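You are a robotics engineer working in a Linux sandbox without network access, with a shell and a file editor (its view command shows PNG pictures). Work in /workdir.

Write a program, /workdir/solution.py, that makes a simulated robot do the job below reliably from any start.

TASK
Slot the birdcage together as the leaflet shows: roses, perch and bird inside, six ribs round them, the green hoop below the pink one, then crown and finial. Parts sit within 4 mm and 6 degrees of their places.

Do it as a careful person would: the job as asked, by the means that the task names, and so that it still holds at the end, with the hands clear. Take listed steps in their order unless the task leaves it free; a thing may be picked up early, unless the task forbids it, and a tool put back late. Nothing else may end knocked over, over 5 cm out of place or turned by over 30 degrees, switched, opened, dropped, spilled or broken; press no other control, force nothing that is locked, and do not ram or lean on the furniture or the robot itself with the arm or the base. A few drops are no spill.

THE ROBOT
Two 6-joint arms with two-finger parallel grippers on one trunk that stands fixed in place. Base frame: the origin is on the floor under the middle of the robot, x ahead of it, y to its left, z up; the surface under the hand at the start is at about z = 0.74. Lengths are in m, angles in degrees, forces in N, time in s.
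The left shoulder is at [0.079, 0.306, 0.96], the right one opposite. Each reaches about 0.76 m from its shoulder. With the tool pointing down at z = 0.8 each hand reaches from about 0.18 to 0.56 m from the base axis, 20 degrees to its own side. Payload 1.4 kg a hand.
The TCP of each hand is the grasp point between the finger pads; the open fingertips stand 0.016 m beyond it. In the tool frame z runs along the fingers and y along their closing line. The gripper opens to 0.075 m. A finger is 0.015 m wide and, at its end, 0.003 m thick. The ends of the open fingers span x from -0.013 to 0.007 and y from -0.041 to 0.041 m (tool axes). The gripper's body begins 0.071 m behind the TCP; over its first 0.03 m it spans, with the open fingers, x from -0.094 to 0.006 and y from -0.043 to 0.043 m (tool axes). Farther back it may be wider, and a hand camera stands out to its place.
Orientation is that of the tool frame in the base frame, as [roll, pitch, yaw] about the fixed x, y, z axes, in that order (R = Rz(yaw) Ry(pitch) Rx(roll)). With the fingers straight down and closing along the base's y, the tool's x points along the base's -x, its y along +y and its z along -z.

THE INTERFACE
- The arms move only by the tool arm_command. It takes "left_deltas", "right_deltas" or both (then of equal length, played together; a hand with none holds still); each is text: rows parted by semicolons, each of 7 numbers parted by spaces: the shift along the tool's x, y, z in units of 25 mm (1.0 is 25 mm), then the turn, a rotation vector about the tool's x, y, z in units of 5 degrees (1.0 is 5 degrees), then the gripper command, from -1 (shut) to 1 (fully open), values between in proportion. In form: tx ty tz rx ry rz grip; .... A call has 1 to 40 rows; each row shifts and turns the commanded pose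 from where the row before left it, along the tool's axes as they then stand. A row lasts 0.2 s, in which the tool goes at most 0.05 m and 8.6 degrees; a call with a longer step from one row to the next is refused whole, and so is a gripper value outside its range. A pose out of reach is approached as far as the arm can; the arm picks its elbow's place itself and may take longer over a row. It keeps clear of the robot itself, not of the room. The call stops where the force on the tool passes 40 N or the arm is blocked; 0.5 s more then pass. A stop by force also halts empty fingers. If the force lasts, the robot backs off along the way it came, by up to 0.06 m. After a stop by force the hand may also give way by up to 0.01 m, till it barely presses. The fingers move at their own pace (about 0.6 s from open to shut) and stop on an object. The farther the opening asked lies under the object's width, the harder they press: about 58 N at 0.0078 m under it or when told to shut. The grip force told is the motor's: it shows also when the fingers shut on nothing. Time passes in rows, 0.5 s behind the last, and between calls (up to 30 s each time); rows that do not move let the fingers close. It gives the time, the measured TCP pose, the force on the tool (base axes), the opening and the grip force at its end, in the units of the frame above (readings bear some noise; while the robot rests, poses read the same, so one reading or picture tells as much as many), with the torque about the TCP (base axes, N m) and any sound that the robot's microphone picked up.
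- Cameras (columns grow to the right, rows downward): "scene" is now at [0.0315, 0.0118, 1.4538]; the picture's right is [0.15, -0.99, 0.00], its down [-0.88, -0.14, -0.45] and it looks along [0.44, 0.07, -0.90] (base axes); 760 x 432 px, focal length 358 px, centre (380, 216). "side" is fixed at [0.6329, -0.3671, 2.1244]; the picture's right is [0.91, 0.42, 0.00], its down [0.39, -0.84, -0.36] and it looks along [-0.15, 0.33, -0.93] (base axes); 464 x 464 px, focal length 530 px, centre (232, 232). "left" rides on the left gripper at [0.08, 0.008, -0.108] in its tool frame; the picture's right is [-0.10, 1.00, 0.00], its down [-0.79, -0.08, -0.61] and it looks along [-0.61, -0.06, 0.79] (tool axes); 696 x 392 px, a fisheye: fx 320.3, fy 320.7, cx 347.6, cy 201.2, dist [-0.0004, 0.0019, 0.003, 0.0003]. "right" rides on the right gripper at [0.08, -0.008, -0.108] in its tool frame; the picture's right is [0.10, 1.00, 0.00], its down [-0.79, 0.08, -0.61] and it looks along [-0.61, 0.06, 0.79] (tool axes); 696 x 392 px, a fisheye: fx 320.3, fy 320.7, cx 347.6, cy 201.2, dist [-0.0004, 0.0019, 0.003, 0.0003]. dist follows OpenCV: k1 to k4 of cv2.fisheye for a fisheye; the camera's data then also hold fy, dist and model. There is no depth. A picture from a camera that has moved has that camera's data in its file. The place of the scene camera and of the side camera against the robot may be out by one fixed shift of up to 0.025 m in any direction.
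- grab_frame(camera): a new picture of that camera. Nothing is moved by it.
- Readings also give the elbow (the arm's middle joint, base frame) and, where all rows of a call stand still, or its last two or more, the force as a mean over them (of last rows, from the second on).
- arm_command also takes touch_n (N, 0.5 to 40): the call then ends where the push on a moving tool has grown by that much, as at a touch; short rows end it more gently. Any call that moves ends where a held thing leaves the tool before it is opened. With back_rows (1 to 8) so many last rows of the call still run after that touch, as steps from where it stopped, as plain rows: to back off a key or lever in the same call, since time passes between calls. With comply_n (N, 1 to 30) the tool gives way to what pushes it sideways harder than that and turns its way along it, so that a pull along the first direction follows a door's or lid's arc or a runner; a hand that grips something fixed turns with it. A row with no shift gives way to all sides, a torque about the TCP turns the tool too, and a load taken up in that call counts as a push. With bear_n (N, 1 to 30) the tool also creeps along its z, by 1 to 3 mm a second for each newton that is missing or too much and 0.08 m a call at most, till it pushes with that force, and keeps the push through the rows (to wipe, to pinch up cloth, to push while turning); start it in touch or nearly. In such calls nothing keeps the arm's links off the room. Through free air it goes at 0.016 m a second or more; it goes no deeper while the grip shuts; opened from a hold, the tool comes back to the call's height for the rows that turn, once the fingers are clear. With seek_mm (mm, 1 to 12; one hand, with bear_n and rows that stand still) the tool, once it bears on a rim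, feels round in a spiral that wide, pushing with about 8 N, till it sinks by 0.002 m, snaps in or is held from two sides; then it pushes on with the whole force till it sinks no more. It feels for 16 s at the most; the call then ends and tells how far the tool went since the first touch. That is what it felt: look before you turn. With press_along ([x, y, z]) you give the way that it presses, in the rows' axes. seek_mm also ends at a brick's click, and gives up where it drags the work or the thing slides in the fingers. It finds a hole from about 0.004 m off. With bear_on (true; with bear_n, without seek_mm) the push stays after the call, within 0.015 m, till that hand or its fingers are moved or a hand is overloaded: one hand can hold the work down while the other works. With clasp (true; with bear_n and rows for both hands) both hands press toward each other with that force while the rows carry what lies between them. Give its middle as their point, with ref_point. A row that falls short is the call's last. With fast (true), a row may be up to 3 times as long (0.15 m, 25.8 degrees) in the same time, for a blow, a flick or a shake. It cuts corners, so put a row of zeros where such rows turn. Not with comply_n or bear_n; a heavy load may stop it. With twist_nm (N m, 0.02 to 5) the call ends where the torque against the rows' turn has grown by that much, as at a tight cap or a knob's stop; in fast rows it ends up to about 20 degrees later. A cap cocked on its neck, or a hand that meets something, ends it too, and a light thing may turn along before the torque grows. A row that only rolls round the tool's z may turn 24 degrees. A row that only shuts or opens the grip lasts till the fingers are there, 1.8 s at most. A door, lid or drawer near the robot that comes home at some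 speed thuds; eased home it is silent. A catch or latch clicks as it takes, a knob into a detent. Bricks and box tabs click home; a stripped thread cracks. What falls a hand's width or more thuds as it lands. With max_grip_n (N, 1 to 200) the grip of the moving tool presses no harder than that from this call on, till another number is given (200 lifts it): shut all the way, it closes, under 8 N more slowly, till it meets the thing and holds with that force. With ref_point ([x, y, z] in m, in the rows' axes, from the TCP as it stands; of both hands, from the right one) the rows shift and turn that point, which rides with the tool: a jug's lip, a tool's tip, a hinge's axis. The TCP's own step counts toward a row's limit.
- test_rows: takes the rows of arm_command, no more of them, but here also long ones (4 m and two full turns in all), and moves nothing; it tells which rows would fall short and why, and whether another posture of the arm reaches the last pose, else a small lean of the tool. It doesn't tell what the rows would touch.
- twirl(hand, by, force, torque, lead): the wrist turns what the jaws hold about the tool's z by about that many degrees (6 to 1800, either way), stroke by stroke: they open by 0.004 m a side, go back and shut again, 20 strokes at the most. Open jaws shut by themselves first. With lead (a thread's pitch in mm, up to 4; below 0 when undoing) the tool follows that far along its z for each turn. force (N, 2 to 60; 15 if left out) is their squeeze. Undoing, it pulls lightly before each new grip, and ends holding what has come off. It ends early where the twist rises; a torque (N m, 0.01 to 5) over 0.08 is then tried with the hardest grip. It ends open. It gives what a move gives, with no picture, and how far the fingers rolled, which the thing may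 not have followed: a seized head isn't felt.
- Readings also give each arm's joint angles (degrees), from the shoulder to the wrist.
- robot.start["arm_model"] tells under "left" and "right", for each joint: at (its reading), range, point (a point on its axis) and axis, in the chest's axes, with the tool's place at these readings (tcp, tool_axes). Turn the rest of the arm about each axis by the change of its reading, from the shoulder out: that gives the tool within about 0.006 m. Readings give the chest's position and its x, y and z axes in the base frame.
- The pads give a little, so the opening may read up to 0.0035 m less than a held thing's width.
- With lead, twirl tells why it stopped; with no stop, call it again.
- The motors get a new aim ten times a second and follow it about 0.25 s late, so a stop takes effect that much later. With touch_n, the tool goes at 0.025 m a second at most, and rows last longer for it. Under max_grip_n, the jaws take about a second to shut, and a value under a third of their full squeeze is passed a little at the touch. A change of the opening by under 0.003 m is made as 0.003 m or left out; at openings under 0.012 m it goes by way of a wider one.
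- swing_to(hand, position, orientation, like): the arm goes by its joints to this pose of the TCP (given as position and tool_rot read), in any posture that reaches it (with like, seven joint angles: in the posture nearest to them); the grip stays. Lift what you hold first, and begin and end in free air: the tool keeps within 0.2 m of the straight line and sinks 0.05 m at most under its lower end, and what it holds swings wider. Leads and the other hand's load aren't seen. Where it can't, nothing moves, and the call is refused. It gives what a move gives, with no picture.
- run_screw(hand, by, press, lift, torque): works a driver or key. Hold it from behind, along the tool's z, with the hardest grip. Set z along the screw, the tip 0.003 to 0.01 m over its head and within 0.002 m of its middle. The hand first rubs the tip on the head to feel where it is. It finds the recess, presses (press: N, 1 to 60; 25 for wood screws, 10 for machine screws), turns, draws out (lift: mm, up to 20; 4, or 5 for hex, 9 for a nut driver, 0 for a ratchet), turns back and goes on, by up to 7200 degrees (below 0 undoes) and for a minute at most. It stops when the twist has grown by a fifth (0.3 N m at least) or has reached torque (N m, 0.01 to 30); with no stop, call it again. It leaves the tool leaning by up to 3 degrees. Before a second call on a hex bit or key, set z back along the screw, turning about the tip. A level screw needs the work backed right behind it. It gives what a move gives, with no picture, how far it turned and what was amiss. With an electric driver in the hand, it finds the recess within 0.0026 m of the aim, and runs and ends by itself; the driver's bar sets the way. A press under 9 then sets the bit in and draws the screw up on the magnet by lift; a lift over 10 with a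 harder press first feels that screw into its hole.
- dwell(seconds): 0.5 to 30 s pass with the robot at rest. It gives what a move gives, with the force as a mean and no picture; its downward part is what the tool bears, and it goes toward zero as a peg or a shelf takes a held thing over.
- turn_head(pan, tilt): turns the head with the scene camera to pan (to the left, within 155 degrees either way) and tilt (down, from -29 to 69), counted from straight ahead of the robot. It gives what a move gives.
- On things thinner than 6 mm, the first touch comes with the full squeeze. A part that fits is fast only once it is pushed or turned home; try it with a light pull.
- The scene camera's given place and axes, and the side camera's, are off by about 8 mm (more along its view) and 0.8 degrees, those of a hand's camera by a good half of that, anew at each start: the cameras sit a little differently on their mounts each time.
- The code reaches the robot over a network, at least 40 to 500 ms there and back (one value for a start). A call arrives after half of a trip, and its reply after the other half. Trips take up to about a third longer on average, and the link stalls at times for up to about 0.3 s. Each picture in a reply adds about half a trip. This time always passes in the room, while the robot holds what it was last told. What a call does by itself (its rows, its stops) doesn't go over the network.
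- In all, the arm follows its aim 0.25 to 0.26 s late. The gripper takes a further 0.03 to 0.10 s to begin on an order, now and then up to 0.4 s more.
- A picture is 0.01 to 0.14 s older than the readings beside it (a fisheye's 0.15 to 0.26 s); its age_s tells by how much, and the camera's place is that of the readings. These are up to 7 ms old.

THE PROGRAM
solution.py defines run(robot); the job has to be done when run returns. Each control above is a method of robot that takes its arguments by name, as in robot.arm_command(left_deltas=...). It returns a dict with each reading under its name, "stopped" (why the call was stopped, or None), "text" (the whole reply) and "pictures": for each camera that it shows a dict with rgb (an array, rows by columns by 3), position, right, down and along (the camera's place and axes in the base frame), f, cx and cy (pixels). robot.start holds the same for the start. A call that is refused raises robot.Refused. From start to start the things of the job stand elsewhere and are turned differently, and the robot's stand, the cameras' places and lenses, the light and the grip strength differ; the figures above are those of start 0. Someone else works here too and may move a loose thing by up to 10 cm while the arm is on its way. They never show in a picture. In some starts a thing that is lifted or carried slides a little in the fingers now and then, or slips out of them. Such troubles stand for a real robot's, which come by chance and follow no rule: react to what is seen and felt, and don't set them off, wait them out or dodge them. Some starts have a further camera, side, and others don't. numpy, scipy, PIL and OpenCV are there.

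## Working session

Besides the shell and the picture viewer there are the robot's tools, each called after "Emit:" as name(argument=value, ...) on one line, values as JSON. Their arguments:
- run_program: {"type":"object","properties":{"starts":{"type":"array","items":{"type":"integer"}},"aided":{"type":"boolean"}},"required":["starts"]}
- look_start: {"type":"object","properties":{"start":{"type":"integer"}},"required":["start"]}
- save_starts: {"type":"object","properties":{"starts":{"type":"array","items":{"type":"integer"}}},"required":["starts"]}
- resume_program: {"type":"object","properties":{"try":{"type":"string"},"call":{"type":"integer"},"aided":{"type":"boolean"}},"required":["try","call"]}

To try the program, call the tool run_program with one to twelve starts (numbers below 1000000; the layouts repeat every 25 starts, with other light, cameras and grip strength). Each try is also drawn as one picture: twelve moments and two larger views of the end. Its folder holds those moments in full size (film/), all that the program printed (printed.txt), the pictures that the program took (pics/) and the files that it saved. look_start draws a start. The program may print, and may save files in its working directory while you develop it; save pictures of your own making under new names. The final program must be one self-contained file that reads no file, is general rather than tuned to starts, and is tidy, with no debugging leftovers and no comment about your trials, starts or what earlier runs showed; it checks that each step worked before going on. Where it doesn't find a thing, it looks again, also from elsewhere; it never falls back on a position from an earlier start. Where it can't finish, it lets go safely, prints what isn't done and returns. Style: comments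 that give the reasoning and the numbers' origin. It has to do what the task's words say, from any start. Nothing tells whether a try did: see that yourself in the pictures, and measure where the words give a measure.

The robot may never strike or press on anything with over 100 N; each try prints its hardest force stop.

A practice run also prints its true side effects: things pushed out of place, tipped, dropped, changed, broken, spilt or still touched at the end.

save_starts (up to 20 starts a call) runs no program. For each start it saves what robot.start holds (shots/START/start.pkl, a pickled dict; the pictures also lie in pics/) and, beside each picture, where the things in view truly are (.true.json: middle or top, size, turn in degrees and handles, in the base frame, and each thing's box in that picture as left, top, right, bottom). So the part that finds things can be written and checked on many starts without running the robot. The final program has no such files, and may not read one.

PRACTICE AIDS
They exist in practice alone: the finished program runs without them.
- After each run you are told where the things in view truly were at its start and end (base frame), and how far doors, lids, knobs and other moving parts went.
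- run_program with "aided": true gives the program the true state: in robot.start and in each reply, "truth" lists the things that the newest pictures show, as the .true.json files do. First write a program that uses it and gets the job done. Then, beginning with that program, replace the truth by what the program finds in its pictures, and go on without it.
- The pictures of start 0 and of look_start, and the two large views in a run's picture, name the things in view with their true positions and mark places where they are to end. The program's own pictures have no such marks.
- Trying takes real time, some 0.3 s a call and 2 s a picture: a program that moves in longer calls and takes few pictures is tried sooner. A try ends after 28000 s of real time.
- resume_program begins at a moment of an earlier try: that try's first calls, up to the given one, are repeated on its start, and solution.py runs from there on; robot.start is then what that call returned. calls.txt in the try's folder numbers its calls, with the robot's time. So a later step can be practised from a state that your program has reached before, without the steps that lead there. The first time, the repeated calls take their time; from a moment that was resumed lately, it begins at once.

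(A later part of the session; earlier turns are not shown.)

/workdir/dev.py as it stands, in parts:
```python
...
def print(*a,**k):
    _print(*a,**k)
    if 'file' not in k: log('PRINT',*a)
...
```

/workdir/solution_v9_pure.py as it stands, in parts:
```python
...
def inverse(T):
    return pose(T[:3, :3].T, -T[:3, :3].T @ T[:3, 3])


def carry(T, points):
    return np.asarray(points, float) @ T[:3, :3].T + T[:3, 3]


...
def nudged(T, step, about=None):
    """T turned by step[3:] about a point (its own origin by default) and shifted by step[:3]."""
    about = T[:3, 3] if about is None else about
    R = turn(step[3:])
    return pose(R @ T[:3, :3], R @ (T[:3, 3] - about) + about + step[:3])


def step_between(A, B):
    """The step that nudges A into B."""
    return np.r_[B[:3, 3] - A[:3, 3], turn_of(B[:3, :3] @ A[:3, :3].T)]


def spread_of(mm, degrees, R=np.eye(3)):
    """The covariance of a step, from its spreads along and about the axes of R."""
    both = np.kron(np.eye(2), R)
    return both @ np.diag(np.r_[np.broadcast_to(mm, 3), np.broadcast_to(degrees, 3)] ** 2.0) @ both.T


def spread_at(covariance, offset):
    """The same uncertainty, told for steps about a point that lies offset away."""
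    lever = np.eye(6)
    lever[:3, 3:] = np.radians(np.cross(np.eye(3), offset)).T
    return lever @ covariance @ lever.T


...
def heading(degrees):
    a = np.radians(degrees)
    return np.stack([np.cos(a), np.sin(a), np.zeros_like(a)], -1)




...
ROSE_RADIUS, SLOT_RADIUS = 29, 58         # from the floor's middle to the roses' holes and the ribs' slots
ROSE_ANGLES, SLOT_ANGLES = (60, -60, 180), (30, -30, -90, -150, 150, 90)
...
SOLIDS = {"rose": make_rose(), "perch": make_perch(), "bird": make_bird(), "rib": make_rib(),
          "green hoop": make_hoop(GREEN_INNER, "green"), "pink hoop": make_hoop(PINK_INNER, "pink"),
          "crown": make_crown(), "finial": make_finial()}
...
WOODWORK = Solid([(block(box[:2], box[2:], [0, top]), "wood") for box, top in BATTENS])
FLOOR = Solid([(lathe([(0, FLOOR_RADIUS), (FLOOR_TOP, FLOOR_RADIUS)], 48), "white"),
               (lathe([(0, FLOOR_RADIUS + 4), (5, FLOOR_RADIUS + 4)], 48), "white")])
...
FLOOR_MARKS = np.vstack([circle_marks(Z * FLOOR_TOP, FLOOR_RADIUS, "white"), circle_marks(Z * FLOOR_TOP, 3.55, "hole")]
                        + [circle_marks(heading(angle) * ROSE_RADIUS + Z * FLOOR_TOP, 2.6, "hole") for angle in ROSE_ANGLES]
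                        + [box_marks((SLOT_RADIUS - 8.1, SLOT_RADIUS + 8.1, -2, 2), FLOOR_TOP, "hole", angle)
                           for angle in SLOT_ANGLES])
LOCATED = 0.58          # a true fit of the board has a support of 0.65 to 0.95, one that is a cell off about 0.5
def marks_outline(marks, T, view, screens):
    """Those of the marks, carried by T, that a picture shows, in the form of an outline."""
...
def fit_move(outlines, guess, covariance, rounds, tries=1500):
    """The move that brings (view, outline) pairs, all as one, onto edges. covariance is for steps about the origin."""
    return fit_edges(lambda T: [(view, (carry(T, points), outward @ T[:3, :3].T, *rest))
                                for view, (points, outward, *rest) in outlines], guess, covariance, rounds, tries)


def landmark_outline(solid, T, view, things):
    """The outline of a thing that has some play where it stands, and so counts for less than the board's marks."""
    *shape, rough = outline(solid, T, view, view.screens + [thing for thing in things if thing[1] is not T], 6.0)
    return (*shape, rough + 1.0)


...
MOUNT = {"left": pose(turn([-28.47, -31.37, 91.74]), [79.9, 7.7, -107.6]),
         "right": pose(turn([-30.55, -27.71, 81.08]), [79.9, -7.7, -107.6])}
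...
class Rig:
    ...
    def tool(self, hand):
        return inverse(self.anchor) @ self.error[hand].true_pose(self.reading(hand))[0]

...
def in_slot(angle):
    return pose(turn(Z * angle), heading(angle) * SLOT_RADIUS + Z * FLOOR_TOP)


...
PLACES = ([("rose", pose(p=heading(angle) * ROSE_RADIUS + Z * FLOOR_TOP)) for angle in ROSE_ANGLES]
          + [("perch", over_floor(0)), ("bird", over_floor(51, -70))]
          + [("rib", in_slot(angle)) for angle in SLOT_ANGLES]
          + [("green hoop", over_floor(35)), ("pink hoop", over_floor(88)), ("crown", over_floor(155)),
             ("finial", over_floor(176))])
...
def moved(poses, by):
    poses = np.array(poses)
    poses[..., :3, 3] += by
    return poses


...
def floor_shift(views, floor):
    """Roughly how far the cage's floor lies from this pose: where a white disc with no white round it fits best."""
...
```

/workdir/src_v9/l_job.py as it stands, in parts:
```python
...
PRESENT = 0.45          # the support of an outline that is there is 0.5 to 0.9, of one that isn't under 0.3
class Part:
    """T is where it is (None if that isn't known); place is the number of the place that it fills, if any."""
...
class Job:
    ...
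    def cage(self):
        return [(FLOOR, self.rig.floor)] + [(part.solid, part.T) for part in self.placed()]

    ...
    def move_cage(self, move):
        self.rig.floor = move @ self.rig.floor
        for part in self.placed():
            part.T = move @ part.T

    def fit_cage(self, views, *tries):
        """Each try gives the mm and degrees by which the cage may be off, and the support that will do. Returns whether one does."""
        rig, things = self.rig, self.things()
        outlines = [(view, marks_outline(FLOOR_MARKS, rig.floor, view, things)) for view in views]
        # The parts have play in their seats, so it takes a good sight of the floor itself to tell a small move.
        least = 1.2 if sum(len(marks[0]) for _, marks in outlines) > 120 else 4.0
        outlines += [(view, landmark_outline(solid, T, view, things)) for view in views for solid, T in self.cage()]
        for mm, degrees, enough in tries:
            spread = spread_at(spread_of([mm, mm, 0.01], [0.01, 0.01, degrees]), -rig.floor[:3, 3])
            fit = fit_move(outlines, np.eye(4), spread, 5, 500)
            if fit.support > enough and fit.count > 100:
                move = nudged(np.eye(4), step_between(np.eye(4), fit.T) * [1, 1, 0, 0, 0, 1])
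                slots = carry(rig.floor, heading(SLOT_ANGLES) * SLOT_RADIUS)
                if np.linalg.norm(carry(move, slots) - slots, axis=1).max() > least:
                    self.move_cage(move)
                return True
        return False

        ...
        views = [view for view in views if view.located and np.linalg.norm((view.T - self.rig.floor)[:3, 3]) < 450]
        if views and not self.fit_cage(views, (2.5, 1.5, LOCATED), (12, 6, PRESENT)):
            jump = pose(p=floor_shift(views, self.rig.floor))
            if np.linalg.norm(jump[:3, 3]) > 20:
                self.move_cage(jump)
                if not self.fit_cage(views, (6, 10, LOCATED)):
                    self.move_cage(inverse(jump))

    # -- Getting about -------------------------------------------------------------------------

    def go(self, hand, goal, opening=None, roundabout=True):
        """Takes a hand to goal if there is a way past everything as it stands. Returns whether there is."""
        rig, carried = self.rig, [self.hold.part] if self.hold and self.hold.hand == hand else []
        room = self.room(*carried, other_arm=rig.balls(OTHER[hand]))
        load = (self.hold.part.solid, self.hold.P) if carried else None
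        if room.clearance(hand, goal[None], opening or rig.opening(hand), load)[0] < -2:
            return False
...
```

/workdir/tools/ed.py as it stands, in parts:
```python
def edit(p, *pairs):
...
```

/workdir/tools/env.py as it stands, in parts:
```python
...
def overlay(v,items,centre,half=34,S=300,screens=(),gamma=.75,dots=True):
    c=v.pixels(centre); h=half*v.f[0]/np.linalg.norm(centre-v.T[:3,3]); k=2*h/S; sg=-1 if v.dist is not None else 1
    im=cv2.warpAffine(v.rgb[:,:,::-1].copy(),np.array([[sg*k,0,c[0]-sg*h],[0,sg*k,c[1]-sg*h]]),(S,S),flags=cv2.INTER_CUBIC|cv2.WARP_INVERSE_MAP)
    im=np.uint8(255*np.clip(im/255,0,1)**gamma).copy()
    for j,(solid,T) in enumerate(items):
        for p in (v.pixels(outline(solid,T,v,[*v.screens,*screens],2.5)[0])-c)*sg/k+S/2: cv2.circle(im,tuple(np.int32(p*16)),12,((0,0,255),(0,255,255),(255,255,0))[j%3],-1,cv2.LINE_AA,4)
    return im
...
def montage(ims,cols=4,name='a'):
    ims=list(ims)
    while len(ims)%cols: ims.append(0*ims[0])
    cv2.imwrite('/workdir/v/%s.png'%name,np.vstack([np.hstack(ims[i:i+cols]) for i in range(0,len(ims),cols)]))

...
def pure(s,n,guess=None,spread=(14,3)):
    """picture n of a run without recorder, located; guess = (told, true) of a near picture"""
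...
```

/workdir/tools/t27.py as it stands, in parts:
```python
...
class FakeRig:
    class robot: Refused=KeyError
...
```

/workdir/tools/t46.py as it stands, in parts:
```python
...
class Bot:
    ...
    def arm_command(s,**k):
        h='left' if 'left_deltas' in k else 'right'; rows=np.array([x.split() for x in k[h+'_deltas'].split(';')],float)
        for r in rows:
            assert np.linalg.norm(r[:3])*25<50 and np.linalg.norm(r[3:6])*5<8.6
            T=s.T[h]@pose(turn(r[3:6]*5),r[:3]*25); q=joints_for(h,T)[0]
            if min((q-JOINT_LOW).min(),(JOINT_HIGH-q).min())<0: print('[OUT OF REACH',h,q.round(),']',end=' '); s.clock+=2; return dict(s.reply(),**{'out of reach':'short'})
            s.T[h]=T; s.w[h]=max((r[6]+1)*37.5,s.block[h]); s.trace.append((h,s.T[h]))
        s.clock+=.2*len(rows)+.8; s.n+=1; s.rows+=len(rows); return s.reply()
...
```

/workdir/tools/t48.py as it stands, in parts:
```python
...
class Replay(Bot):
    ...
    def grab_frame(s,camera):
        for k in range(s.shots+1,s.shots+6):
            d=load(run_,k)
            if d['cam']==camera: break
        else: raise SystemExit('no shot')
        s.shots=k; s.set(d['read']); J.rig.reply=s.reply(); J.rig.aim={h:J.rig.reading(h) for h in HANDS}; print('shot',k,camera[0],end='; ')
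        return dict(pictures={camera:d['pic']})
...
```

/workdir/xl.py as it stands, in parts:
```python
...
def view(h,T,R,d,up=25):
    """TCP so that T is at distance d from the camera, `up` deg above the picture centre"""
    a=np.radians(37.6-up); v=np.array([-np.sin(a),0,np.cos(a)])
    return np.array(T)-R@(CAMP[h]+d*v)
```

View /workdir/v/b.png

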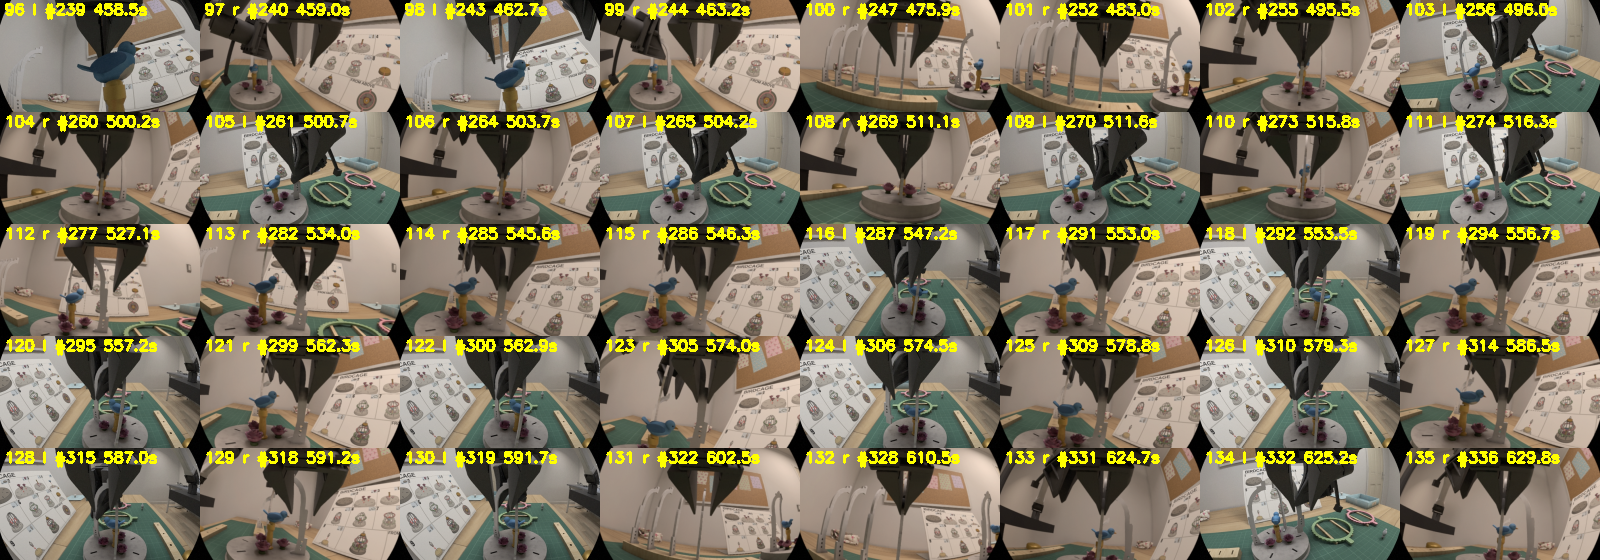

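View /workdir/v/c.png

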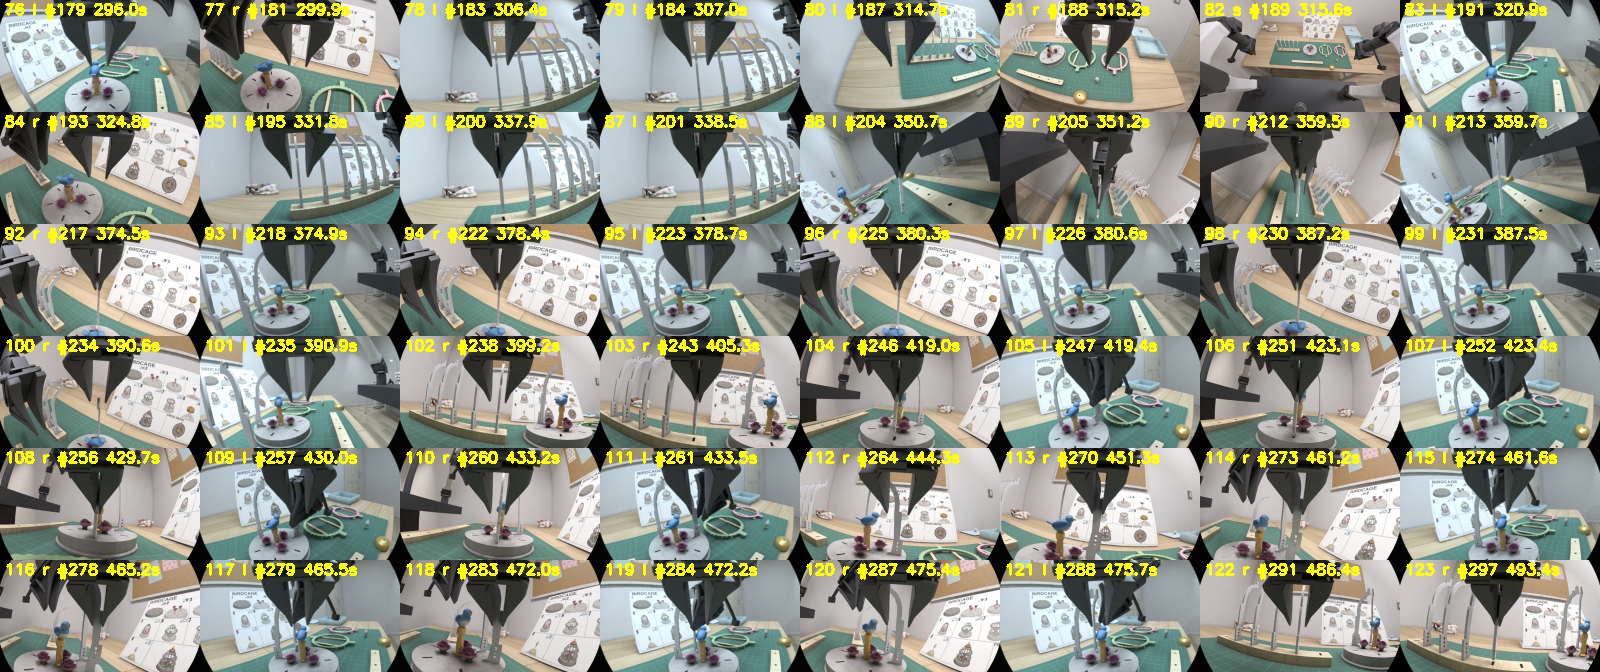

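View /workdir/v/a.png

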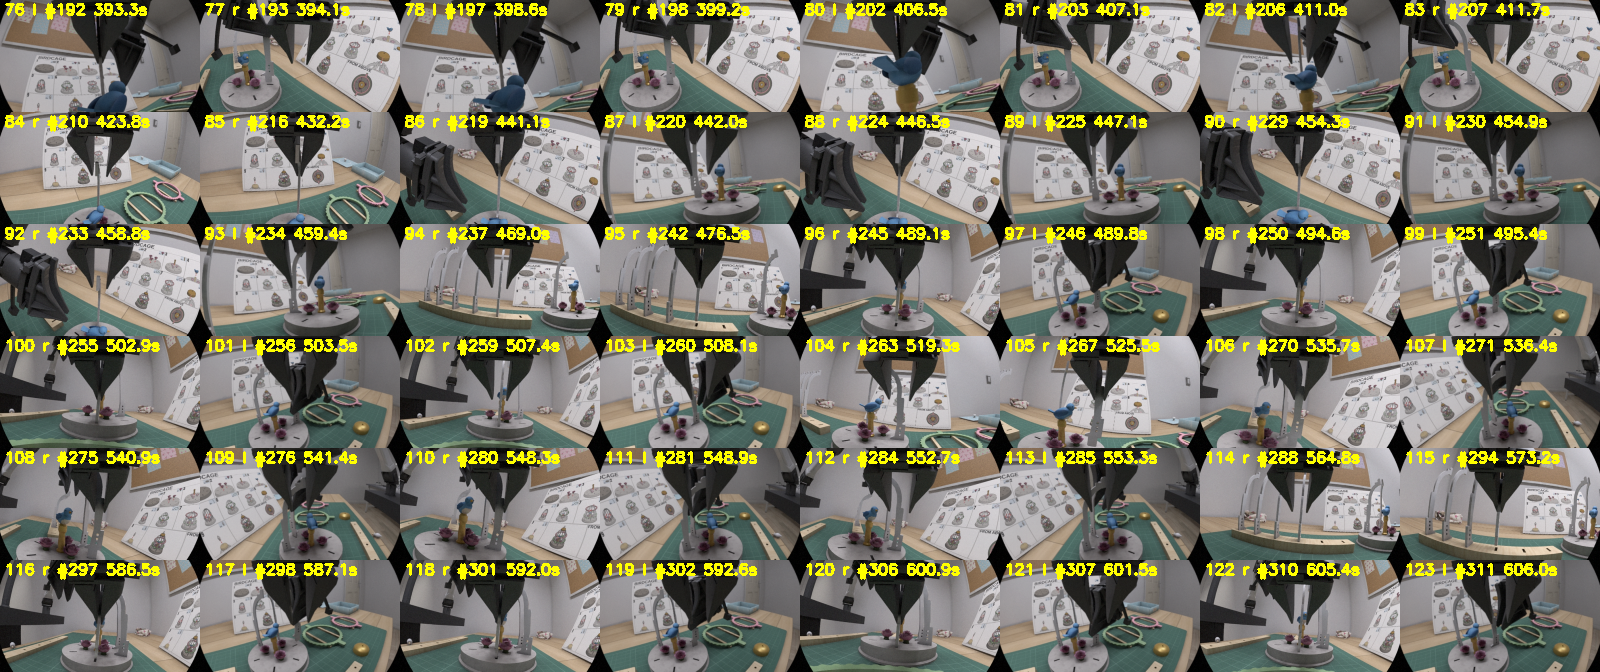

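```bash
cd /workdir; export OMP_NUM_THREADS=1 OPENBLAS_NUM_THREADS=1; cat src/a_geom.py | sed -n 20,109p; grep -n "PICK_LIFT" src/*.py | head -3; cat exp_plain.py; cat build.py; sed -n 1,200p dev.py | head -90; cat tools/ed.py
```

```text
from scipy.spatial import ConvexHull, cKDTree
from scipy.spatial.distance import cdist
from scipy.spatial.transform import Rotation

# ----------------------------------------------------------------------------------------------
# Poses. Lengths are in mm and angles in degrees throughout; a pose is a 4 x 4 matrix.
# ----------------------------------------------------------------------------------------------

X, Y, Z = np.eye(3)


def unit(v):
    v = np.asarray(v, float)
    return v / (np.linalg.norm(v, axis=-1, keepdims=True) + 1e-12)


def turn(vector):
    """Rotation matrix of a rotation vector in degrees."""
    return cv2.Rodrigues(np.radians(np.asarray(vector, float)))[0]


def turn_of(R):
    return np.degrees(Rotation.from_matrix(R).as_rotvec())


def pose(R=None, p=(0, 0, 0)):
    T = np.eye(4)
    if R is not None:
        T[:3, :3] = R
    T[:3, 3] = p
    return T


def inverse(T):
    return pose(T[:3, :3].T, -T[:3, :3].T @ T[:3, 3])


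def carry(T, points):
    return np.asarray(points, float) @ T[:3, :3].T + T[:3, 3]


def shifted(T, by):
    return pose(T[:3, :3], T[:3, 3] + by)


def nudged(T, step, about=None):
    """T turned by step[3:] about a point (its own origin by default) and shifted by step[:3]."""
    about = T[:3, 3] if about is None else about
    R = turn(step[3:])
    return pose(R @ T[:3, :3], R @ (T[:3, 3] - about) + about + step[:3])


def step_between(A, B):
    """The step that nudges A into B."""
    return np.r_[B[:3, 3] - A[:3, 3], turn_of(B[:3, :3] @ A[:3, :3].T)]


def spread_of(mm, degrees, R=np.eye(3)):
    """The covariance of a step, from its spreads along and about the axes of R."""
    both = np.kron(np.eye(2), R)
    return both @ np.diag(np.r_[np.broadcast_to(mm, 3), np.broadcast_to(degrees, 3)] ** 2.0) @ both.T


def spread_at(covariance, offset):
    """The same uncertainty, told for steps about a point that lies offset away."""
    lever = np.eye(6)
    lever[:3, 3:] = np.radians(np.cross(np.eye(3), offset)).T
    return lever @ covariance @ lever.T


def spread_turned(covariance, R):
    both = np.kron(np.eye(2), R)
    return both @ covariance @ both.T


def angle_between(a, b):
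    return np.degrees(np.arccos(np.clip(np.sum(unit(a) * unit(b), -1), -1, 1)))


def swing(a, b):
    """The smallest rotation that takes direction a to direction b."""
    axis = np.cross(a, b)
    if np.linalg.norm(axis) < 1e-9:
        axis = np.cross(a, [0.3, 0.5, 0.8])
    return turn(unit(axis) * angle_between(a, b))


def heading(degrees):
    a = np.radians(degrees)
    return np.stack([np.cos(a), np.sin(a), np.zeros_like(a)], -1)
src/k_plan.py:6:PICK_LIFT = 30
src/k_plan.py:140:                onward = direct_pick(either_hand(room, kind, T, PICK_LIFT, placing_grasps), placings)
src/k_plan.py:143:                    for stance in stances(room, hand, kind, T, PICK_LIFT, grasps, margin)[:20]:
PATIENCE=1500
_run=run
def run(robot):
    if robot.start['clock']>0:
        J=restore(open('/workdir/resume.txt').read().strip(),robot); J.assemble(); J.finish()
    else: _run(robot)
"""build.py [dev]: solution.py = the src files in order; with dev, the recorder is appended."""
import glob,sys
text=''.join(open(f).read().rstrip('\n')+'\n\n\n' for f in sorted(glob.glob('/workdir/src/*.py'))).rstrip('\n')+'\n'
if 'dev' in sys.argv:
    dev=open('/workdir/dev.py').read(); dev=dev[dev.index('cv2.setNumThreads'):]
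    text='import os\nos.environ["OMP_NUM_THREADS"]="1"; os.environ["OPENBLAS_NUM_THREADS"]="1"\n'+text+'\n\nimport pickle,time,sys,traceback\n'+dev+'\n'+open('/workdir/exp.py').read()+'''
_inner=run
def run(robot):
    try: _inner(Recorder(robot))
    except Exception:
        log(traceback.format_exc()); raise
'''
open('/workdir/solution.py','w').write(text); compile(text,'solution.py','exec'); print(text.count('\n'),'lines')
"""Development harness: loads src, records every call."""
import glob,pickle,time,sys,os,traceback
os.environ['OMP_NUM_THREADS']='1'; os.environ['OPENBLAS_NUM_THREADS']='1'
for _f in sorted(glob.glob('/workdir/src/*.py')): exec(compile(open(_f).read(),_f,'exec'))
cv2.setNumThreads(1)
np.set_printoptions(precision=1,suppress=True,linewidth=200)
_log=open('log.txt','a'); _t0=time.time()
def log(*a):
    print('%5.0f'%(time.time()-_t0),*[('%.2f'%x if isinstance(x,(float,np.floating)) else x) for x in a],file=_log,flush=True)
_print=print
def print(*a,**k):
    _print(*a,**k)
    if 'file' not in k: log('PRINT',*a)
class Recorder:
    def __init__(s,robot): s._r=robot; s.start=robot.start; s.Refused=robot.Refused; s.calls=0; s.shots=0; s.last=robot.start; s.truth=robot.start.get('truth'); s.f=open('calls.pkl','ab')
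    def __getattr__(s,name):
        def call(**k):
            r=getattr(s._r,name)(**k); s.calls+=1
            if r.get('truth'): s.truth=r['truth']
            pickle.dump((name,k,{a:b for a,b in r.items() if a not in('pictures','text')}),s.f); s.f.flush()
            if name=='grab_frame':
                s.shots+=1; s.pic=r['pictures'][k['camera']]
            elif name!='test_rows':
                s.last=r; h='left' if 'left_deltas' in k else 'right'
                o={a:b for a,b in k.items() if not a.endswith('deltas')}
                snd=[l for l in r['text'].split('\n') if 'sound' in l.lower() or 'heard' in l.lower()]
                log('     #%d'%s.calls,name[:3],h[0],k.get(h+'_deltas','').count(';')+1,o or '','F',np.array(r[h+'_wrist_force']).round(0),'w %.1f/%.0fN'%(r[h+'_grip_width']*1000,r[h+'_grip_force']),r['stopped'] or '',*snd,*['SHORT %s'%v for x,v in r.items() if 'reach' in x],*['LEANT '+x for x in r if 'leant' in x])
            return r
        return call
JOB=None
def th(T): z=T[:3,2]; return '%d/%d/r%d'%(round(angle_between(z,-Z)),round(np.degrees(np.arctan2(z[1],z[0]))),round(T[2,0]*10))
def gs(s): return '%s w%s @%s %s open %s c%.1f'%(s.hand[0],s.grasp and s.grasp.width,s.grasp and carry(s.grasp.G,Z*7).round().astype(int).tolist(),th(s.tool) if s.tool is not None else '',s.opening,s.cost)
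def ps(T): return 'None' if T is None else '%s tilt %.1f yaw %.1f'%(T[:3,3],angle_between(T[:3,2],Z),np.degrees(np.arctan2(T[1,0],T[0,0]))) + (' axis %.0f'%np.degrees(np.arctan2(T[1,2],T[0,2])) if T[2,2]<.95 else '')
_look=Rig.look
def look(self,cam,things,cage):
    before=self.tool(cam) if cam in HANDS else None; b0=self.anchor; v=_look(self,cam,things,cage); r=self.robot; v.n=r.shots
    pic=dict(r.pic); pic['rgb']=np.asarray(pic['rgb'],np.uint8)
    pickle.dump(dict(pic=pic,cam=cam,read={k:x for k,x in r.last.items() if k not in('pictures','text')},T=v.T,tool=getattr(v,'tool',None),located=v.located,white=self.white[cam],opening=getattr(v,'opening',0),board=self.board,floor=self.floor,truth=r.truth,call=r.calls,
        screens=[(round(self.opening(h)),self.tool(h)) for h in HANDS],arms=v.arms,parts=[(p.kind,p.T,p.place) for p in JOB.parts],hold=JOB.hold and (JOB.hold.hand,JOB.parts.index(JOB.hold.part),JOB.hold.P)),open('shot%03d.pkl'%r.shots,'wb'))
    log('     #%d'%r.calls,'shot',r.shots,cam[0],'' if getattr(v,'has_mat',1) else 'NOMAT','NOT LOCATED' if not v.located else '' if before is None else step_between(before,v.tool),'' if b0 is self.anchor else 'BOARD MOVED %s'%step_between(b0,self.anchor)); return v
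Rig.look=look
def wrap(name,before=None,after=None):
    f=getattr(Job,name)
    def g(self,*a,**k):
        if before: log('  '+name,before(self,*a,**k))
        r=f(self,*a,**k)
        if after: log('   ='+name,after(self,r,*a,**k))
        return r
    setattr(Job,name,g)
def save(J,tag):
    g=J.rig; h=J.hold
    d=dict(misread=MISREAD,calls=g.robot.calls,shots=g.robot.shots,rig={k:v for k,v in vars(g).items() if k not in('robot','first_views','finger_views','error','reply')},reply={k:v for k,v in g.reply.items() if k!='pictures'},
      error={k:vars(e) for k,e in g.error.items()},parts=[{k:v for k,v in vars(p).items() if k not in('solid','views')} for p in J.parts],hold=h and dict(vars(h),part=J.parts.index(h.part)),
      job={k:v for k,v in vars(J).items() if k not in('rig','hold','parts')})
    pickle.dump(d,open('state%04d.pkl'%g.robot.calls,'wb')); return '%s [state %d] t=%.0f'%(tag,g.robot.calls,g.reply['clock'])
def restore(path,robot):
    global JOB
    d=pickle.load(open(path,'rb')); J=JOB=Job.__new__(Job); g=J.rig=Rig.__new__(Rig); vars(g).update({'anchor':d['rig']['board'],'blocked':False,'knocks':dict.fromkeys(HANDS,0),**d['rig']}); g.robot=robot; g.reply=robot.last=d['reply']; g.first_views=[]; g.finger_views={h:[None]*4 for h in HANDS}
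    MISREAD.update(d.get('misread',{})); robot.calls,robot.shots=d['calls'],d['shots']; g.error={}; vars(J).update({'last_pick':np.eye(4),**d['job']})
    for k,e in d['error'].items(): g.error[k]=ArmError.__new__(ArmError); vars(g.error[k]).update(e)
    J.parts=[Part(p['kind']) for p in d['parts']]
    for p,q in zip(J.parts,d['parts']): vars(p).update(q)
    J.hold=None
    if d['hold']: J.hold=Hold.__new__(Hold); vars(J.hold).update(d['hold']); J.hold.part=J.parts[d['hold']['part']]
    return J
_init=Job.__init__
def init(self,robot):
    global JOB
    JOB=self; _init(self,robot); log('board',ps(self.rig.board))
Job.__init__=init
_n=[None]
def mark(J,n):
    if n!=_n[0]: _n[0]=n; log('FILL',n,PLACES[n][0],'t=%.0f'%J.rig.reply['clock'])
    return save(J,'')
wrap('fetch',mark); wrap('pass_on',mark); wrap('audit',lambda J:save(J,''))
_refit=Job.refit
def refit(J,p,*a):
    f=_refit(J,p,*a); log('   =refit',p.kind,'sup %.2f n %d'%(f.support,f.count),'off',(f.T-PLACES[p.place][1])[:3,3] if p.place is not None else '',np.round(difference(p.kind,PLACES[p.place][1],f.T)[1],1) if p.place is not None else ps(f.T)); return f
Job.refit=refit
wrap('pick',lambda J,p,s:'%s at %s: %s'%(p.kind,ps(p.T),gs(s)))
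wrap('sight',None,lambda J,r,p,v:'%s %s'%(r,ps(p.T)))
wrap('hand_over',lambda J,m:'giver %s %s taker %s c%.1f'%(th(m.giver_tool),m.giver_tool[:3,3].round(),gs(m.taker),m.cost))
wrap('set_down',lambda J,s:gs(s)); wrap('put_down',lambda J:'')
wrap('insert',lambda J,n,s:gs(s))
wrap('search',lambda J,kind=None,earlier=():kind,lambda J,r,*a,**k:'lost %s'%[p.kind for p in J.lost()])
wrap('watch',None,lambda J,r,h,*a:'%s %s %s'%(r,th(J.rig.tool(h)),J.rig.tool(h)[:3,3].round()))
_measure=Job.measure
def measure(J,*w):
    P=J.hold.P; r=_measure(J,*w); h=J.hold; kind=h.part.kind; T=h.part.T
    n=next((k for k in range(len(PLACES)) if not J.filling(k)),0); tip=carry(T,-Z*ENTRY[kind]*(kind in PEG_DEPTH or kind=='rib'))-J.target(n)[:3,3]
def edit(p, *pairs):
    p='/workdir/'+p; s=open(p).read()
    for old,new in pairs:
        if isinstance(old,tuple):
            a=s.index(old[0]); b=s.index(old[1],a) if old[1] else len(s); s=s[:a]+new+s[b:]
        else:
            assert s.count(old)==1,(p,old,s.count(old)); s=s.replace(old,new)
    open(p,'w').write(s)
```

Emit:
save_starts(starts=[74])

```text
shots/74: start.pkl, pics/000_scene.true.json, pics/000_right.true.json, pics/000_left.true.json, pics/000_side.true.json
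```

```bash
cd /workdir; export OMP_NUM_THREADS=1 OPENBLAS_NUM_THREADS=1; cat > /tmp/e1.py <<'E'
exec(open('/workdir/tools/ed.py').read())
edit('src/l_job.py',(("    def fit_cage(self","    # -- Getting about"),'''    def fit_cage(self, views, step, mm, degrees):
        """A Fit of the cage's move, if its floor has made this step, give or take so many mm and degrees."""
        move = nudged(np.eye(4), step, self.rig.floor[:3, 3])
        self.move_cage(move)
        floor, things = self.rig.floor, self.things()
        outlines = [(view, marks_outline(FLOOR_MARKS, floor, view, things)) for view in views]
        outlines += [(view, landmark_outline(solid, T, view, things)) for view in views for solid, T in self.cage()]
        self.move_cage(inverse(move))
        fit = fit_move(outlines, np.eye(4), spread_at(spread_of(mm, degrees), -floor[:3, 3]), 5, 500)
        return fit._replace(T=fit.T @ move)

    def follow_cage(self, views):
        """The floor lies loose, and a few newtons slide it. Moves it, with all that is in, to where close views show it.

        Returns by how many mm its slots have moved."""
        floor = self.rig.floor
        views = [view for view in views if view.located and np.linalg.norm((view.T - floor)[:3, 3]) < 450]

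        def fit(mm, degrees, shift=0 * Z, yaw=0):
            found = self.fit_cage(views, np.r_[shift, 0, 0, yaw], [mm, mm, 0.01], [0.01, 0.01, degrees])
            return found.support * (found.count > 100), nudged(np.eye(4), step_between(np.eye(4), found.T) * [1, 1, 0, 0, 0, 1])

        support, move = fit(2.5, 1.5)
        if support < LOCATED:
            support, move = fit(12, 6)
        if views and support < LOCATED:
            # Slots and ribs fit again every 60 degrees, so it takes the best of all turns to tell which is which.
            jump = floor_shift(views, floor)
            far = max((fit(6, 8, jump, yaw) for yaw in range(-60, 61, 20)), key=lambda found: found[0])
            support, move = far if far[0] > max(LOCATED, support + 0.1) else (support, move)
        slots = carry(floor, heading(SLOT_ANGLES) * SLOT_RADIUS)
        way = np.linalg.norm(carry(move, slots) - slots, axis=1).max()
        # The parts have play in their seats, so it takes a good sight of the floor itself to tell a small move.
        marks = sum(len(marks_outline(FLOOR_MARKS, floor, view, self.things())[0]) for view in views)
        if support < PRESENT or way < (1.2 if marks > 120 else 4.0):
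            return 0.0
        self.move_cage(move)
        return way

    def cage_has_risen(self, views, height):
        stayed, risen = (self.fit_cage(views, np.r_[0, 0, up, 0, 0, 0], 3, 2) for up in (0, height))
        return risen.count > 40 and risen.support > max(stayed.support, PRESENT)

'''))
E
python /tmp/e1.py
cat > tools/t99.py <<'E'
exec(open('/workdir/tools/env.py').read())
class R: pass
def job(n_placed,floor=np.eye(4)):
    J=Job.__new__(Job); J.hold=None; J.rig=R(); J.rig.floor=floor; J.rig.fixtures=lambda:[(WOODWORK,np.eye(4)),(FLOOR,J.rig.floor)]
    J.parts=[Part(k) for k,_ in PLACES]
    for k in (range(n_placed) if isinstance(n_placed,int) else n_placed): J.parts[k].T,J.parts[k].place=floor@PLACES[k][1],k
    return J
if __name__=='__main__' and len(sys.argv)>1 and sys.argv[1]=='rise':
  for s,n,k,what in ((74,93,6,'JAM'),(83,113,6,'JAM'),(104,113,6,'JAM'),(90,113,6,'ok'),(85,105,6,'ok'),(83,89,5,'ok face'),(85,85,5,'ok face')):
    a=pure(s,n-1); v=pure(s,n,a,(2,.5)); J=job(k); t=time.time()
    fits=[J.fit_cage([v],np.r_[0,0,up,0,0,0],3,2) for up in (0,30)]
    print(s,n,what,'loc %.2f %.2f'%(a.support,v.support),[('%.2f'%f.support,f.count,step_between(np.eye(4),f.T).round(1)) for f in fits],J.cage_has_risen([v],30),'%.1fs'%(time.time()-t))
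E
python tools/t99.py rise
```

```text
74 93 JAM loc 0.59 0.57 [('0.57', 417, array([-12.9,  -4. ,   0.2,  -1.2,   1.9,   1.2])), ('0.20', 437, array([-0.8,  0.8, 32. ,  0.9, -0.7,  2.1]))] False 1.4s
83 113 JAM loc 0.58 0.56 [('0.79', 432, array([-18.3,  -9.7,   4.1,  -2.5,   1.8,  -0.3])), ('0.19', 432, array([ 0.2, -0.1, 31.2, -0.1,  0.1,  2.4]))] False 1.3s
104 113 JAM loc 0.55 0.51 [('0.56', 406, array([-10. ,  -4.6,   0.6,  -2.1,   1.3,   3.4])), ('0.17', 447, array([-0.5, -0.3, 27.7,  1.7, -1.8,  4.2]))] False 1.4s
90 113 ok loc 0.55 0.65 [('0.82', 318, array([ 0.5,  1. , -0.8,  0.2, -0.5, -0.4])), ('0.15', 414, array([-2.3,  1.5, 28.5,  0.4,  2.5,  0.4]))] False 1.2s
85 105 ok loc 0.60 0.64 [('0.82', 322, array([ 0.7,  2.4, -0.8,  0. , -0.4, -0.1])), ('0.17', 433, array([-3.8,  4. , 30.1,  1.9,  0.6,  0.4]))] False 1.2s
83 89 ok face loc 0.52 0.45 [('0.87', 76, array([-0.2, -0.9,  0.4, -0.2, -0.4, -0.1])), ('0.15', 189, array([-0.9,  1.7, 30.9, -0.9,  0.3, -0. ]))] False 0.9s
85 85 ok face loc 0.71 0.73 [('0.96', 94, array([ 0.1,  0.5, -0. , -0.2, -0.4, -0. ])), ('0.09', 182, array([-1.9, -2.5, 28.5, -0.3,  0.1, -0.6]))] False 0.4s
```

```bash
cd /workdir; export OMP_NUM_THREADS=1 OPENBLAS_NUM_THREADS=1; cat > tools/t100.py <<'E'
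sys_argv=None
exec(open('/workdir/tools/t99.py').read())
ims=[]
for s,n,k,what in ((74,93,6,'JAM'),(83,113,6,'JAM'),(104,113,6,'JAM'),(90,113,6,'ok'),(85,105,6,'ok')):
    a=pure(s,n-1); v=pure(s,n,a,(2,.5)); w=pure(s,n+1,v,(4,1)); J=job(k)
    ta,tv,tw=[x.told@inverse(MOUNT[x.hand]) for x in (a,v,w)]
    print(s,what,'tool',th(ta),ta[:3,3].round(1),'step',step_between(ta,tv).round(1),'minus in',(step_between(ta,tv)[:3]-35*ta[:3,2]).round(1),'next',th(tw),tw[:3,3].round(1), 'board tools',a.tool[:3,3].round(1),v.tool[:3,3].round(1))
    for x in (a,v): ims.append(overlay(x,J.cage()+[(SOLIDS['rib'],in_slot(-90))],np.array([0,-10,60.]),110,390))
montage(ims[:8],4)
E
python tools/t100.py
```

```text
74 JAM tool 62/1/r-9 [ 495.7 -134.3  875.7] step [ 19.5 -10.4  -8.9  -3.    5.1  -1.9] minus in [-11.6 -11.1   7.3] next 61/54/r-9 [ 590.2 -114.6  888.9] board tools [-42.3 -57.6 123. ] [-23.9 -69.4 112.5]
83 JAM tool 62/3/r-9 [ 443.7 -131.   877.2] step [ 19.  -14.3  -8.4  -3.7   4.9   0. ] minus in [-11.8 -16.    8. ] next 63/56/r-9 [ 533.3 -120.4  893.2] board tools [-40.1 -55.1 120.6] [-23.4 -70.2 110.7]
104 JAM tool 60/-1/r-9 [500.7 -85.  866.9] step [17.7 -9.6 -7.7 -3.5  4.4  1.6] minus in [-12.6  -9.2   9.9] next 58/55/r-8 [587.8 -69.1 877.9] board tools [-35.9 -51.8 123.4] [-18.2 -62.5 112.4]
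90 ok tool 63/2/r-9 [ 496.6 -135.9  879.9] step [27.9  1.3  8.6 -0.7 -0.  -1.7] minus in [-3.2  0.  24.6] next 62/58/r-9 [ 580.3 -112.7  889. ] board tools [-39.8 -62.6 122.8] [-11.7 -61.5 130.4]
85 ok tool 60/1/r-9 [ 450.7 -137.8  865.6] step [31.1 -0.4 11.7 -0.7 -0.2 -1.7] minus in [ 0.9 -0.8 29.4] next 60/59/r-9 [ 536.6 -113.1  877.9] board tools [-48.  -59.2 118.7] [-17.1 -60.4 130.1]
```

View /workdir/v/a.png

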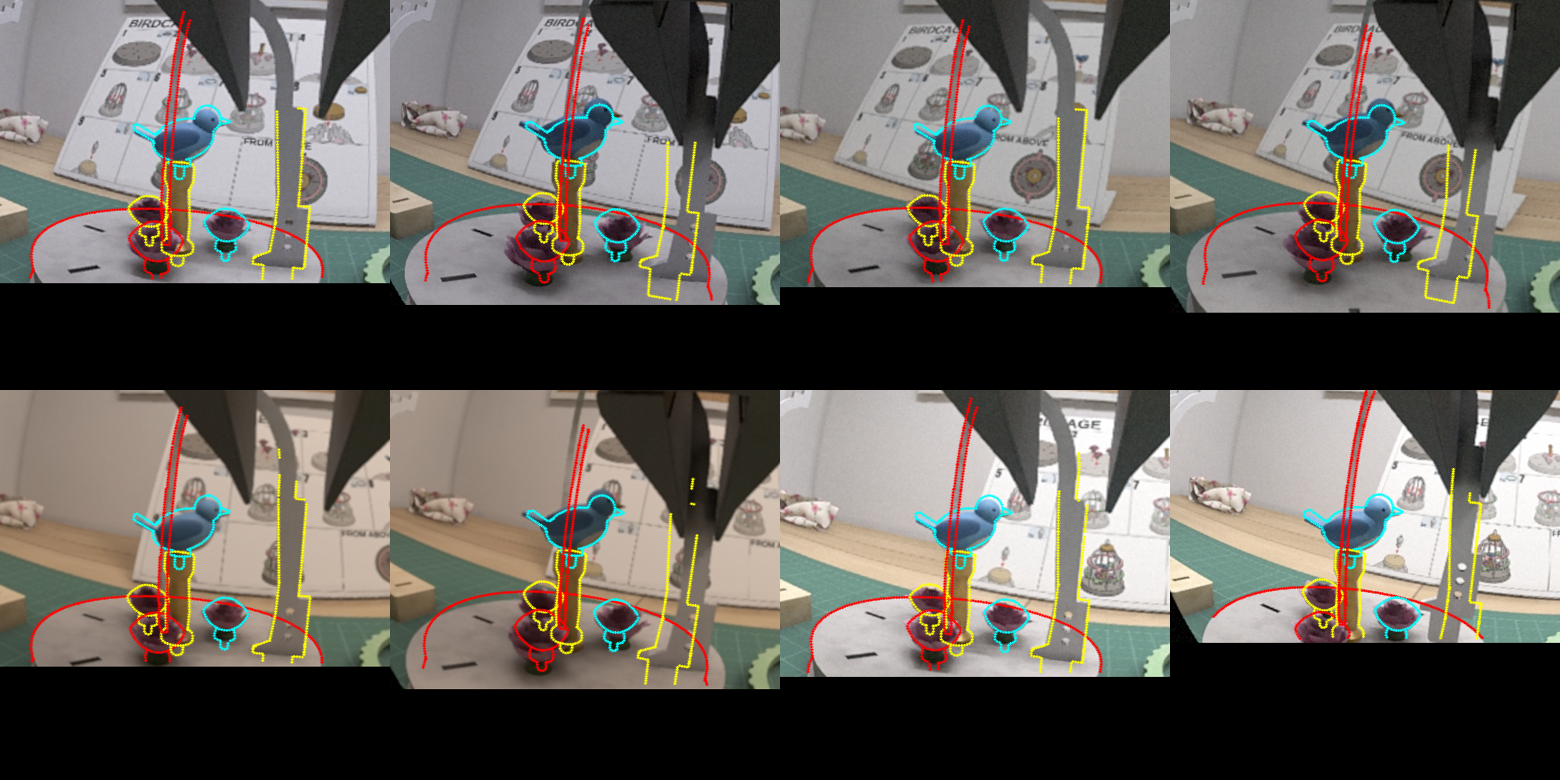

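```bash
cd /workdir; cat > solution.py <<'E'
import numpy as np
from scipy.spatial.transform import Rotation
np.set_printoptions(precision=1,suppress=True,linewidth=200)
def run(robot):
    variant=open('/workdir/variant.txt').read().strip(); h='right'; r0=robot.start
    rot=lambda r:Rotation.from_euler('xyz',r[h+'_tool_rot'],degrees=True)
    R=rot(r0).as_matrix(); at=[np.zeros(3)]; Z=np.array([0,0,1.])
    def tell(tag,r): print(tag,'aim',at[0],'pos',(np.array(r[h+'_position'])-r0[h+'_position'])*1000,'rot',np.degrees((rot(r)*rot(r0).inv()).as_rotvec()),'F',np.array(r[h+'_wrist_force']),'w %.1f %.0fN'%(r[h+'_grip_width']*1000,r[h+'_grip_force']),r['stopped'] or '')
    def go(tag,*pts,pace=8,**k):
        rows=[]
        for p in pts:
            d=np.array(p,float)-at[0]; n=int(np.linalg.norm(d)/pace)+1; at[0]=np.array(p,float)
            rows+=['%.4f %.4f %.4f 0 0 0 -1'%tuple(R.T@d/n/25)]*n
        r=robot.arm_command(right_deltas='; '.join(rows),**k); tell(tag,r); return r
    def circle(rad,z0,z1,turns=1): 
        a=np.radians(np.arange(0,360*turns+1,45)); return [[rad*np.cos(t),rad*np.sin(t),z0+(z1-z0)*t/a[-1]] for t in a]+[[0,0,z1]]
    tell('start',r0)
    if variant=='0':
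        go('up8',8*Z); go('up16',16*Z); go('down',-2*Z); go('up8',8*Z); go('up16',16*Z); go('stir',*circle(2.5,16,16),pace=2.5); go('stir',*circle(4.5,16,16),pace=4); go('up30',30*Z)
    if variant=='1':
        go('helix',*circle(2.5,0,9),pace=2.5); go('helix',*circle(2.5,9,18),pace=2.5); go('up30',30*Z)
    if variant=='2':
        go('soft',0*Z,max_grip_n=6); go('up8',8*Z,pace=4); go('up16',16*Z,pace=4); go('up30',30*Z); go('hard',30*Z,max_grip_n=200)
    if variant=='3':
        go('up30',30*Z); go('down',-2*Z); go('up8',8*Z); go('up16',16*Z); go('up30',30*Z)
    robot.grab_frame(camera=h)
E
echo 0 > variant.txt
```

```text
(no output)
```

Emit:
resume_program(try="024_start74", call=230)

```text
start 74: the program ran to its end; ended at 411 s after 9 calls; force stops 0; side effects: cage rib is still touched; picture: runs/026_start74/film.png
truly, at the start (base frame, m): small pink rose middle [0.346, 0.018, 0.762], turned 25.0 degrees; small pink rose middle [0.458, 0.078, 0.762], turned -115.0 degrees; small pink rose middle [0.33, -0.076, 0.762], turned -3.0 degrees; gilt perch middle [0.306, -0.212, 0.751], turned 54.0 degrees; blue wooden bird middle [0.312, -0.123, 0.751], turned -114.0 degrees; white cage rib middle [0.536, 0.295, 0.839], turned -180.0 degrees; white cage rib middle [0.536, 0.249, 0.839], turned -180.0 degrees; white cage rib middle [0.536, 0.203, 0.839], turned -180.0 degrees; white cage rib middle [0.536, 0.157, 0.839], turned -180.0 degrees; white cage rib middle [0.536, 0.111, 0.839], turned -180.0 degrees; white cage rib middle [0.536, 0.065, 0.839], turned -180.0 degrees; green hoop middle [0.545, -0.267, 0.757], turned -90.0 degrees; pink hoop middle [0.545, -0.446, 0.757], turned -90.0 degrees; gilt crown middle [0.384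, -0.307, 0.756], turned -95.0 degrees; white finial middle [0.343, -0.369, 0.766], turned 162.0 degrees; teal craft board middle [0.5, -0.08, 0.753], turned -90.0 degrees
truly, at the end (base frame, m): small pink rose middle [0.498, -0.083, 0.778], turned 10.0 degrees; small pink rose middle [0.542, -0.058, 0.778], turned -56.0 degrees; small pink rose middle [0.541, -0.108, 0.778], turned -49.0 degrees; gilt perch middle [0.527, -0.083, 0.79], turned 145.0 degrees; blue wooden bird middle [0.527, -0.082, 0.834], turned -71.0 degrees; white cage rib middle [0.563, -0.063, 0.844], turned 29.0 degrees; white cage rib middle [0.536, 0.249, 0.839], turned -180.0 degrees; white cage rib middle [0.536, 0.203, 0.839], turned -180.0 degrees; white cage rib middle [0.536, 0.157, 0.839], turned -180.0 degrees; white cage rib middle [0.536, 0.111, 0.839], turned -180.0 degrees; white cage rib middle [0.535, -0.126, 0.873], turned -91.0 degrees; green hoop middle [0.545, -0.267, 0.757], turned -90.0 degrees; pink hoop middle [0.545, -0.446, 0.757], turned -90.0 degrees; gilt crown middle [0.384, -0.307, 0.756], turned -95.0 degrees; white finial middle [0.343, -0.369, 0.766], turned 162.0 degrees; birdcage floor middle [0.527, -0.083, 0.758], turned -91.0 degrees
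start aim [0. 0. 0.] pos [0. 0. 0.] rot [0. 0. 0.] F [0.4 0.8 0.5] w 13.5 57N 
up8 aim [0. 0. 8.] pos [-2.7 -1.6  1.4] rot [-0.4  1.1  0.1] F [ 1.6  1.1 -5.9] w 13.5 57N 
up16 aim [ 0.  0. 16.] pos [-7.5 -2.8  3.1] rot [-0.9  2.6 -0.1] F [ 1.4  0.4 -7.3] w 13.5 57N 
down aim [-0. -0. -2.] pos [-1.2 -1.6 -0.2] rot [-0.6 -0.  -0.1] F [-4.4 -1.7  5.6] w 13.5 57N 
up8 aim [0. 0. 8.] pos [-3.  -1.8  2.1] rot [-0.4  0.8 -0.1] F [ 1.3  0.5 -4.9] w 13.5 57N 
up16 aim [ 0.  0. 16.] pos [-7.3 -2.4  3.1] rot [-0.6  2.5 -0.3] F [ 0.7  1.  -6.9] w 13.5 57N 
stir aim [ 0.  0. 16.] pos [-8.1 -2.2  3.2] rot [-1.   2.9  0.4] F [ 0.6 -0.4 -4. ] w 13.5 57N 
stir aim [ 0.  0. 16.] pos [-4.7 -1.4  8.2] rot [-0.7  1.8  0.4] F [ 0.7  0.2 -1. ] w 13.5 57N 
up30 aim [ 0.  0. 30.] pos [-0.5  0.4 27.9] rot [0.  0.1 0.3] F [ 0.7  0.5 -0.4] w 13.5 57N
```

```bash
cd /workdir; echo 2 > variant.txt
```

```text
(no output)
```

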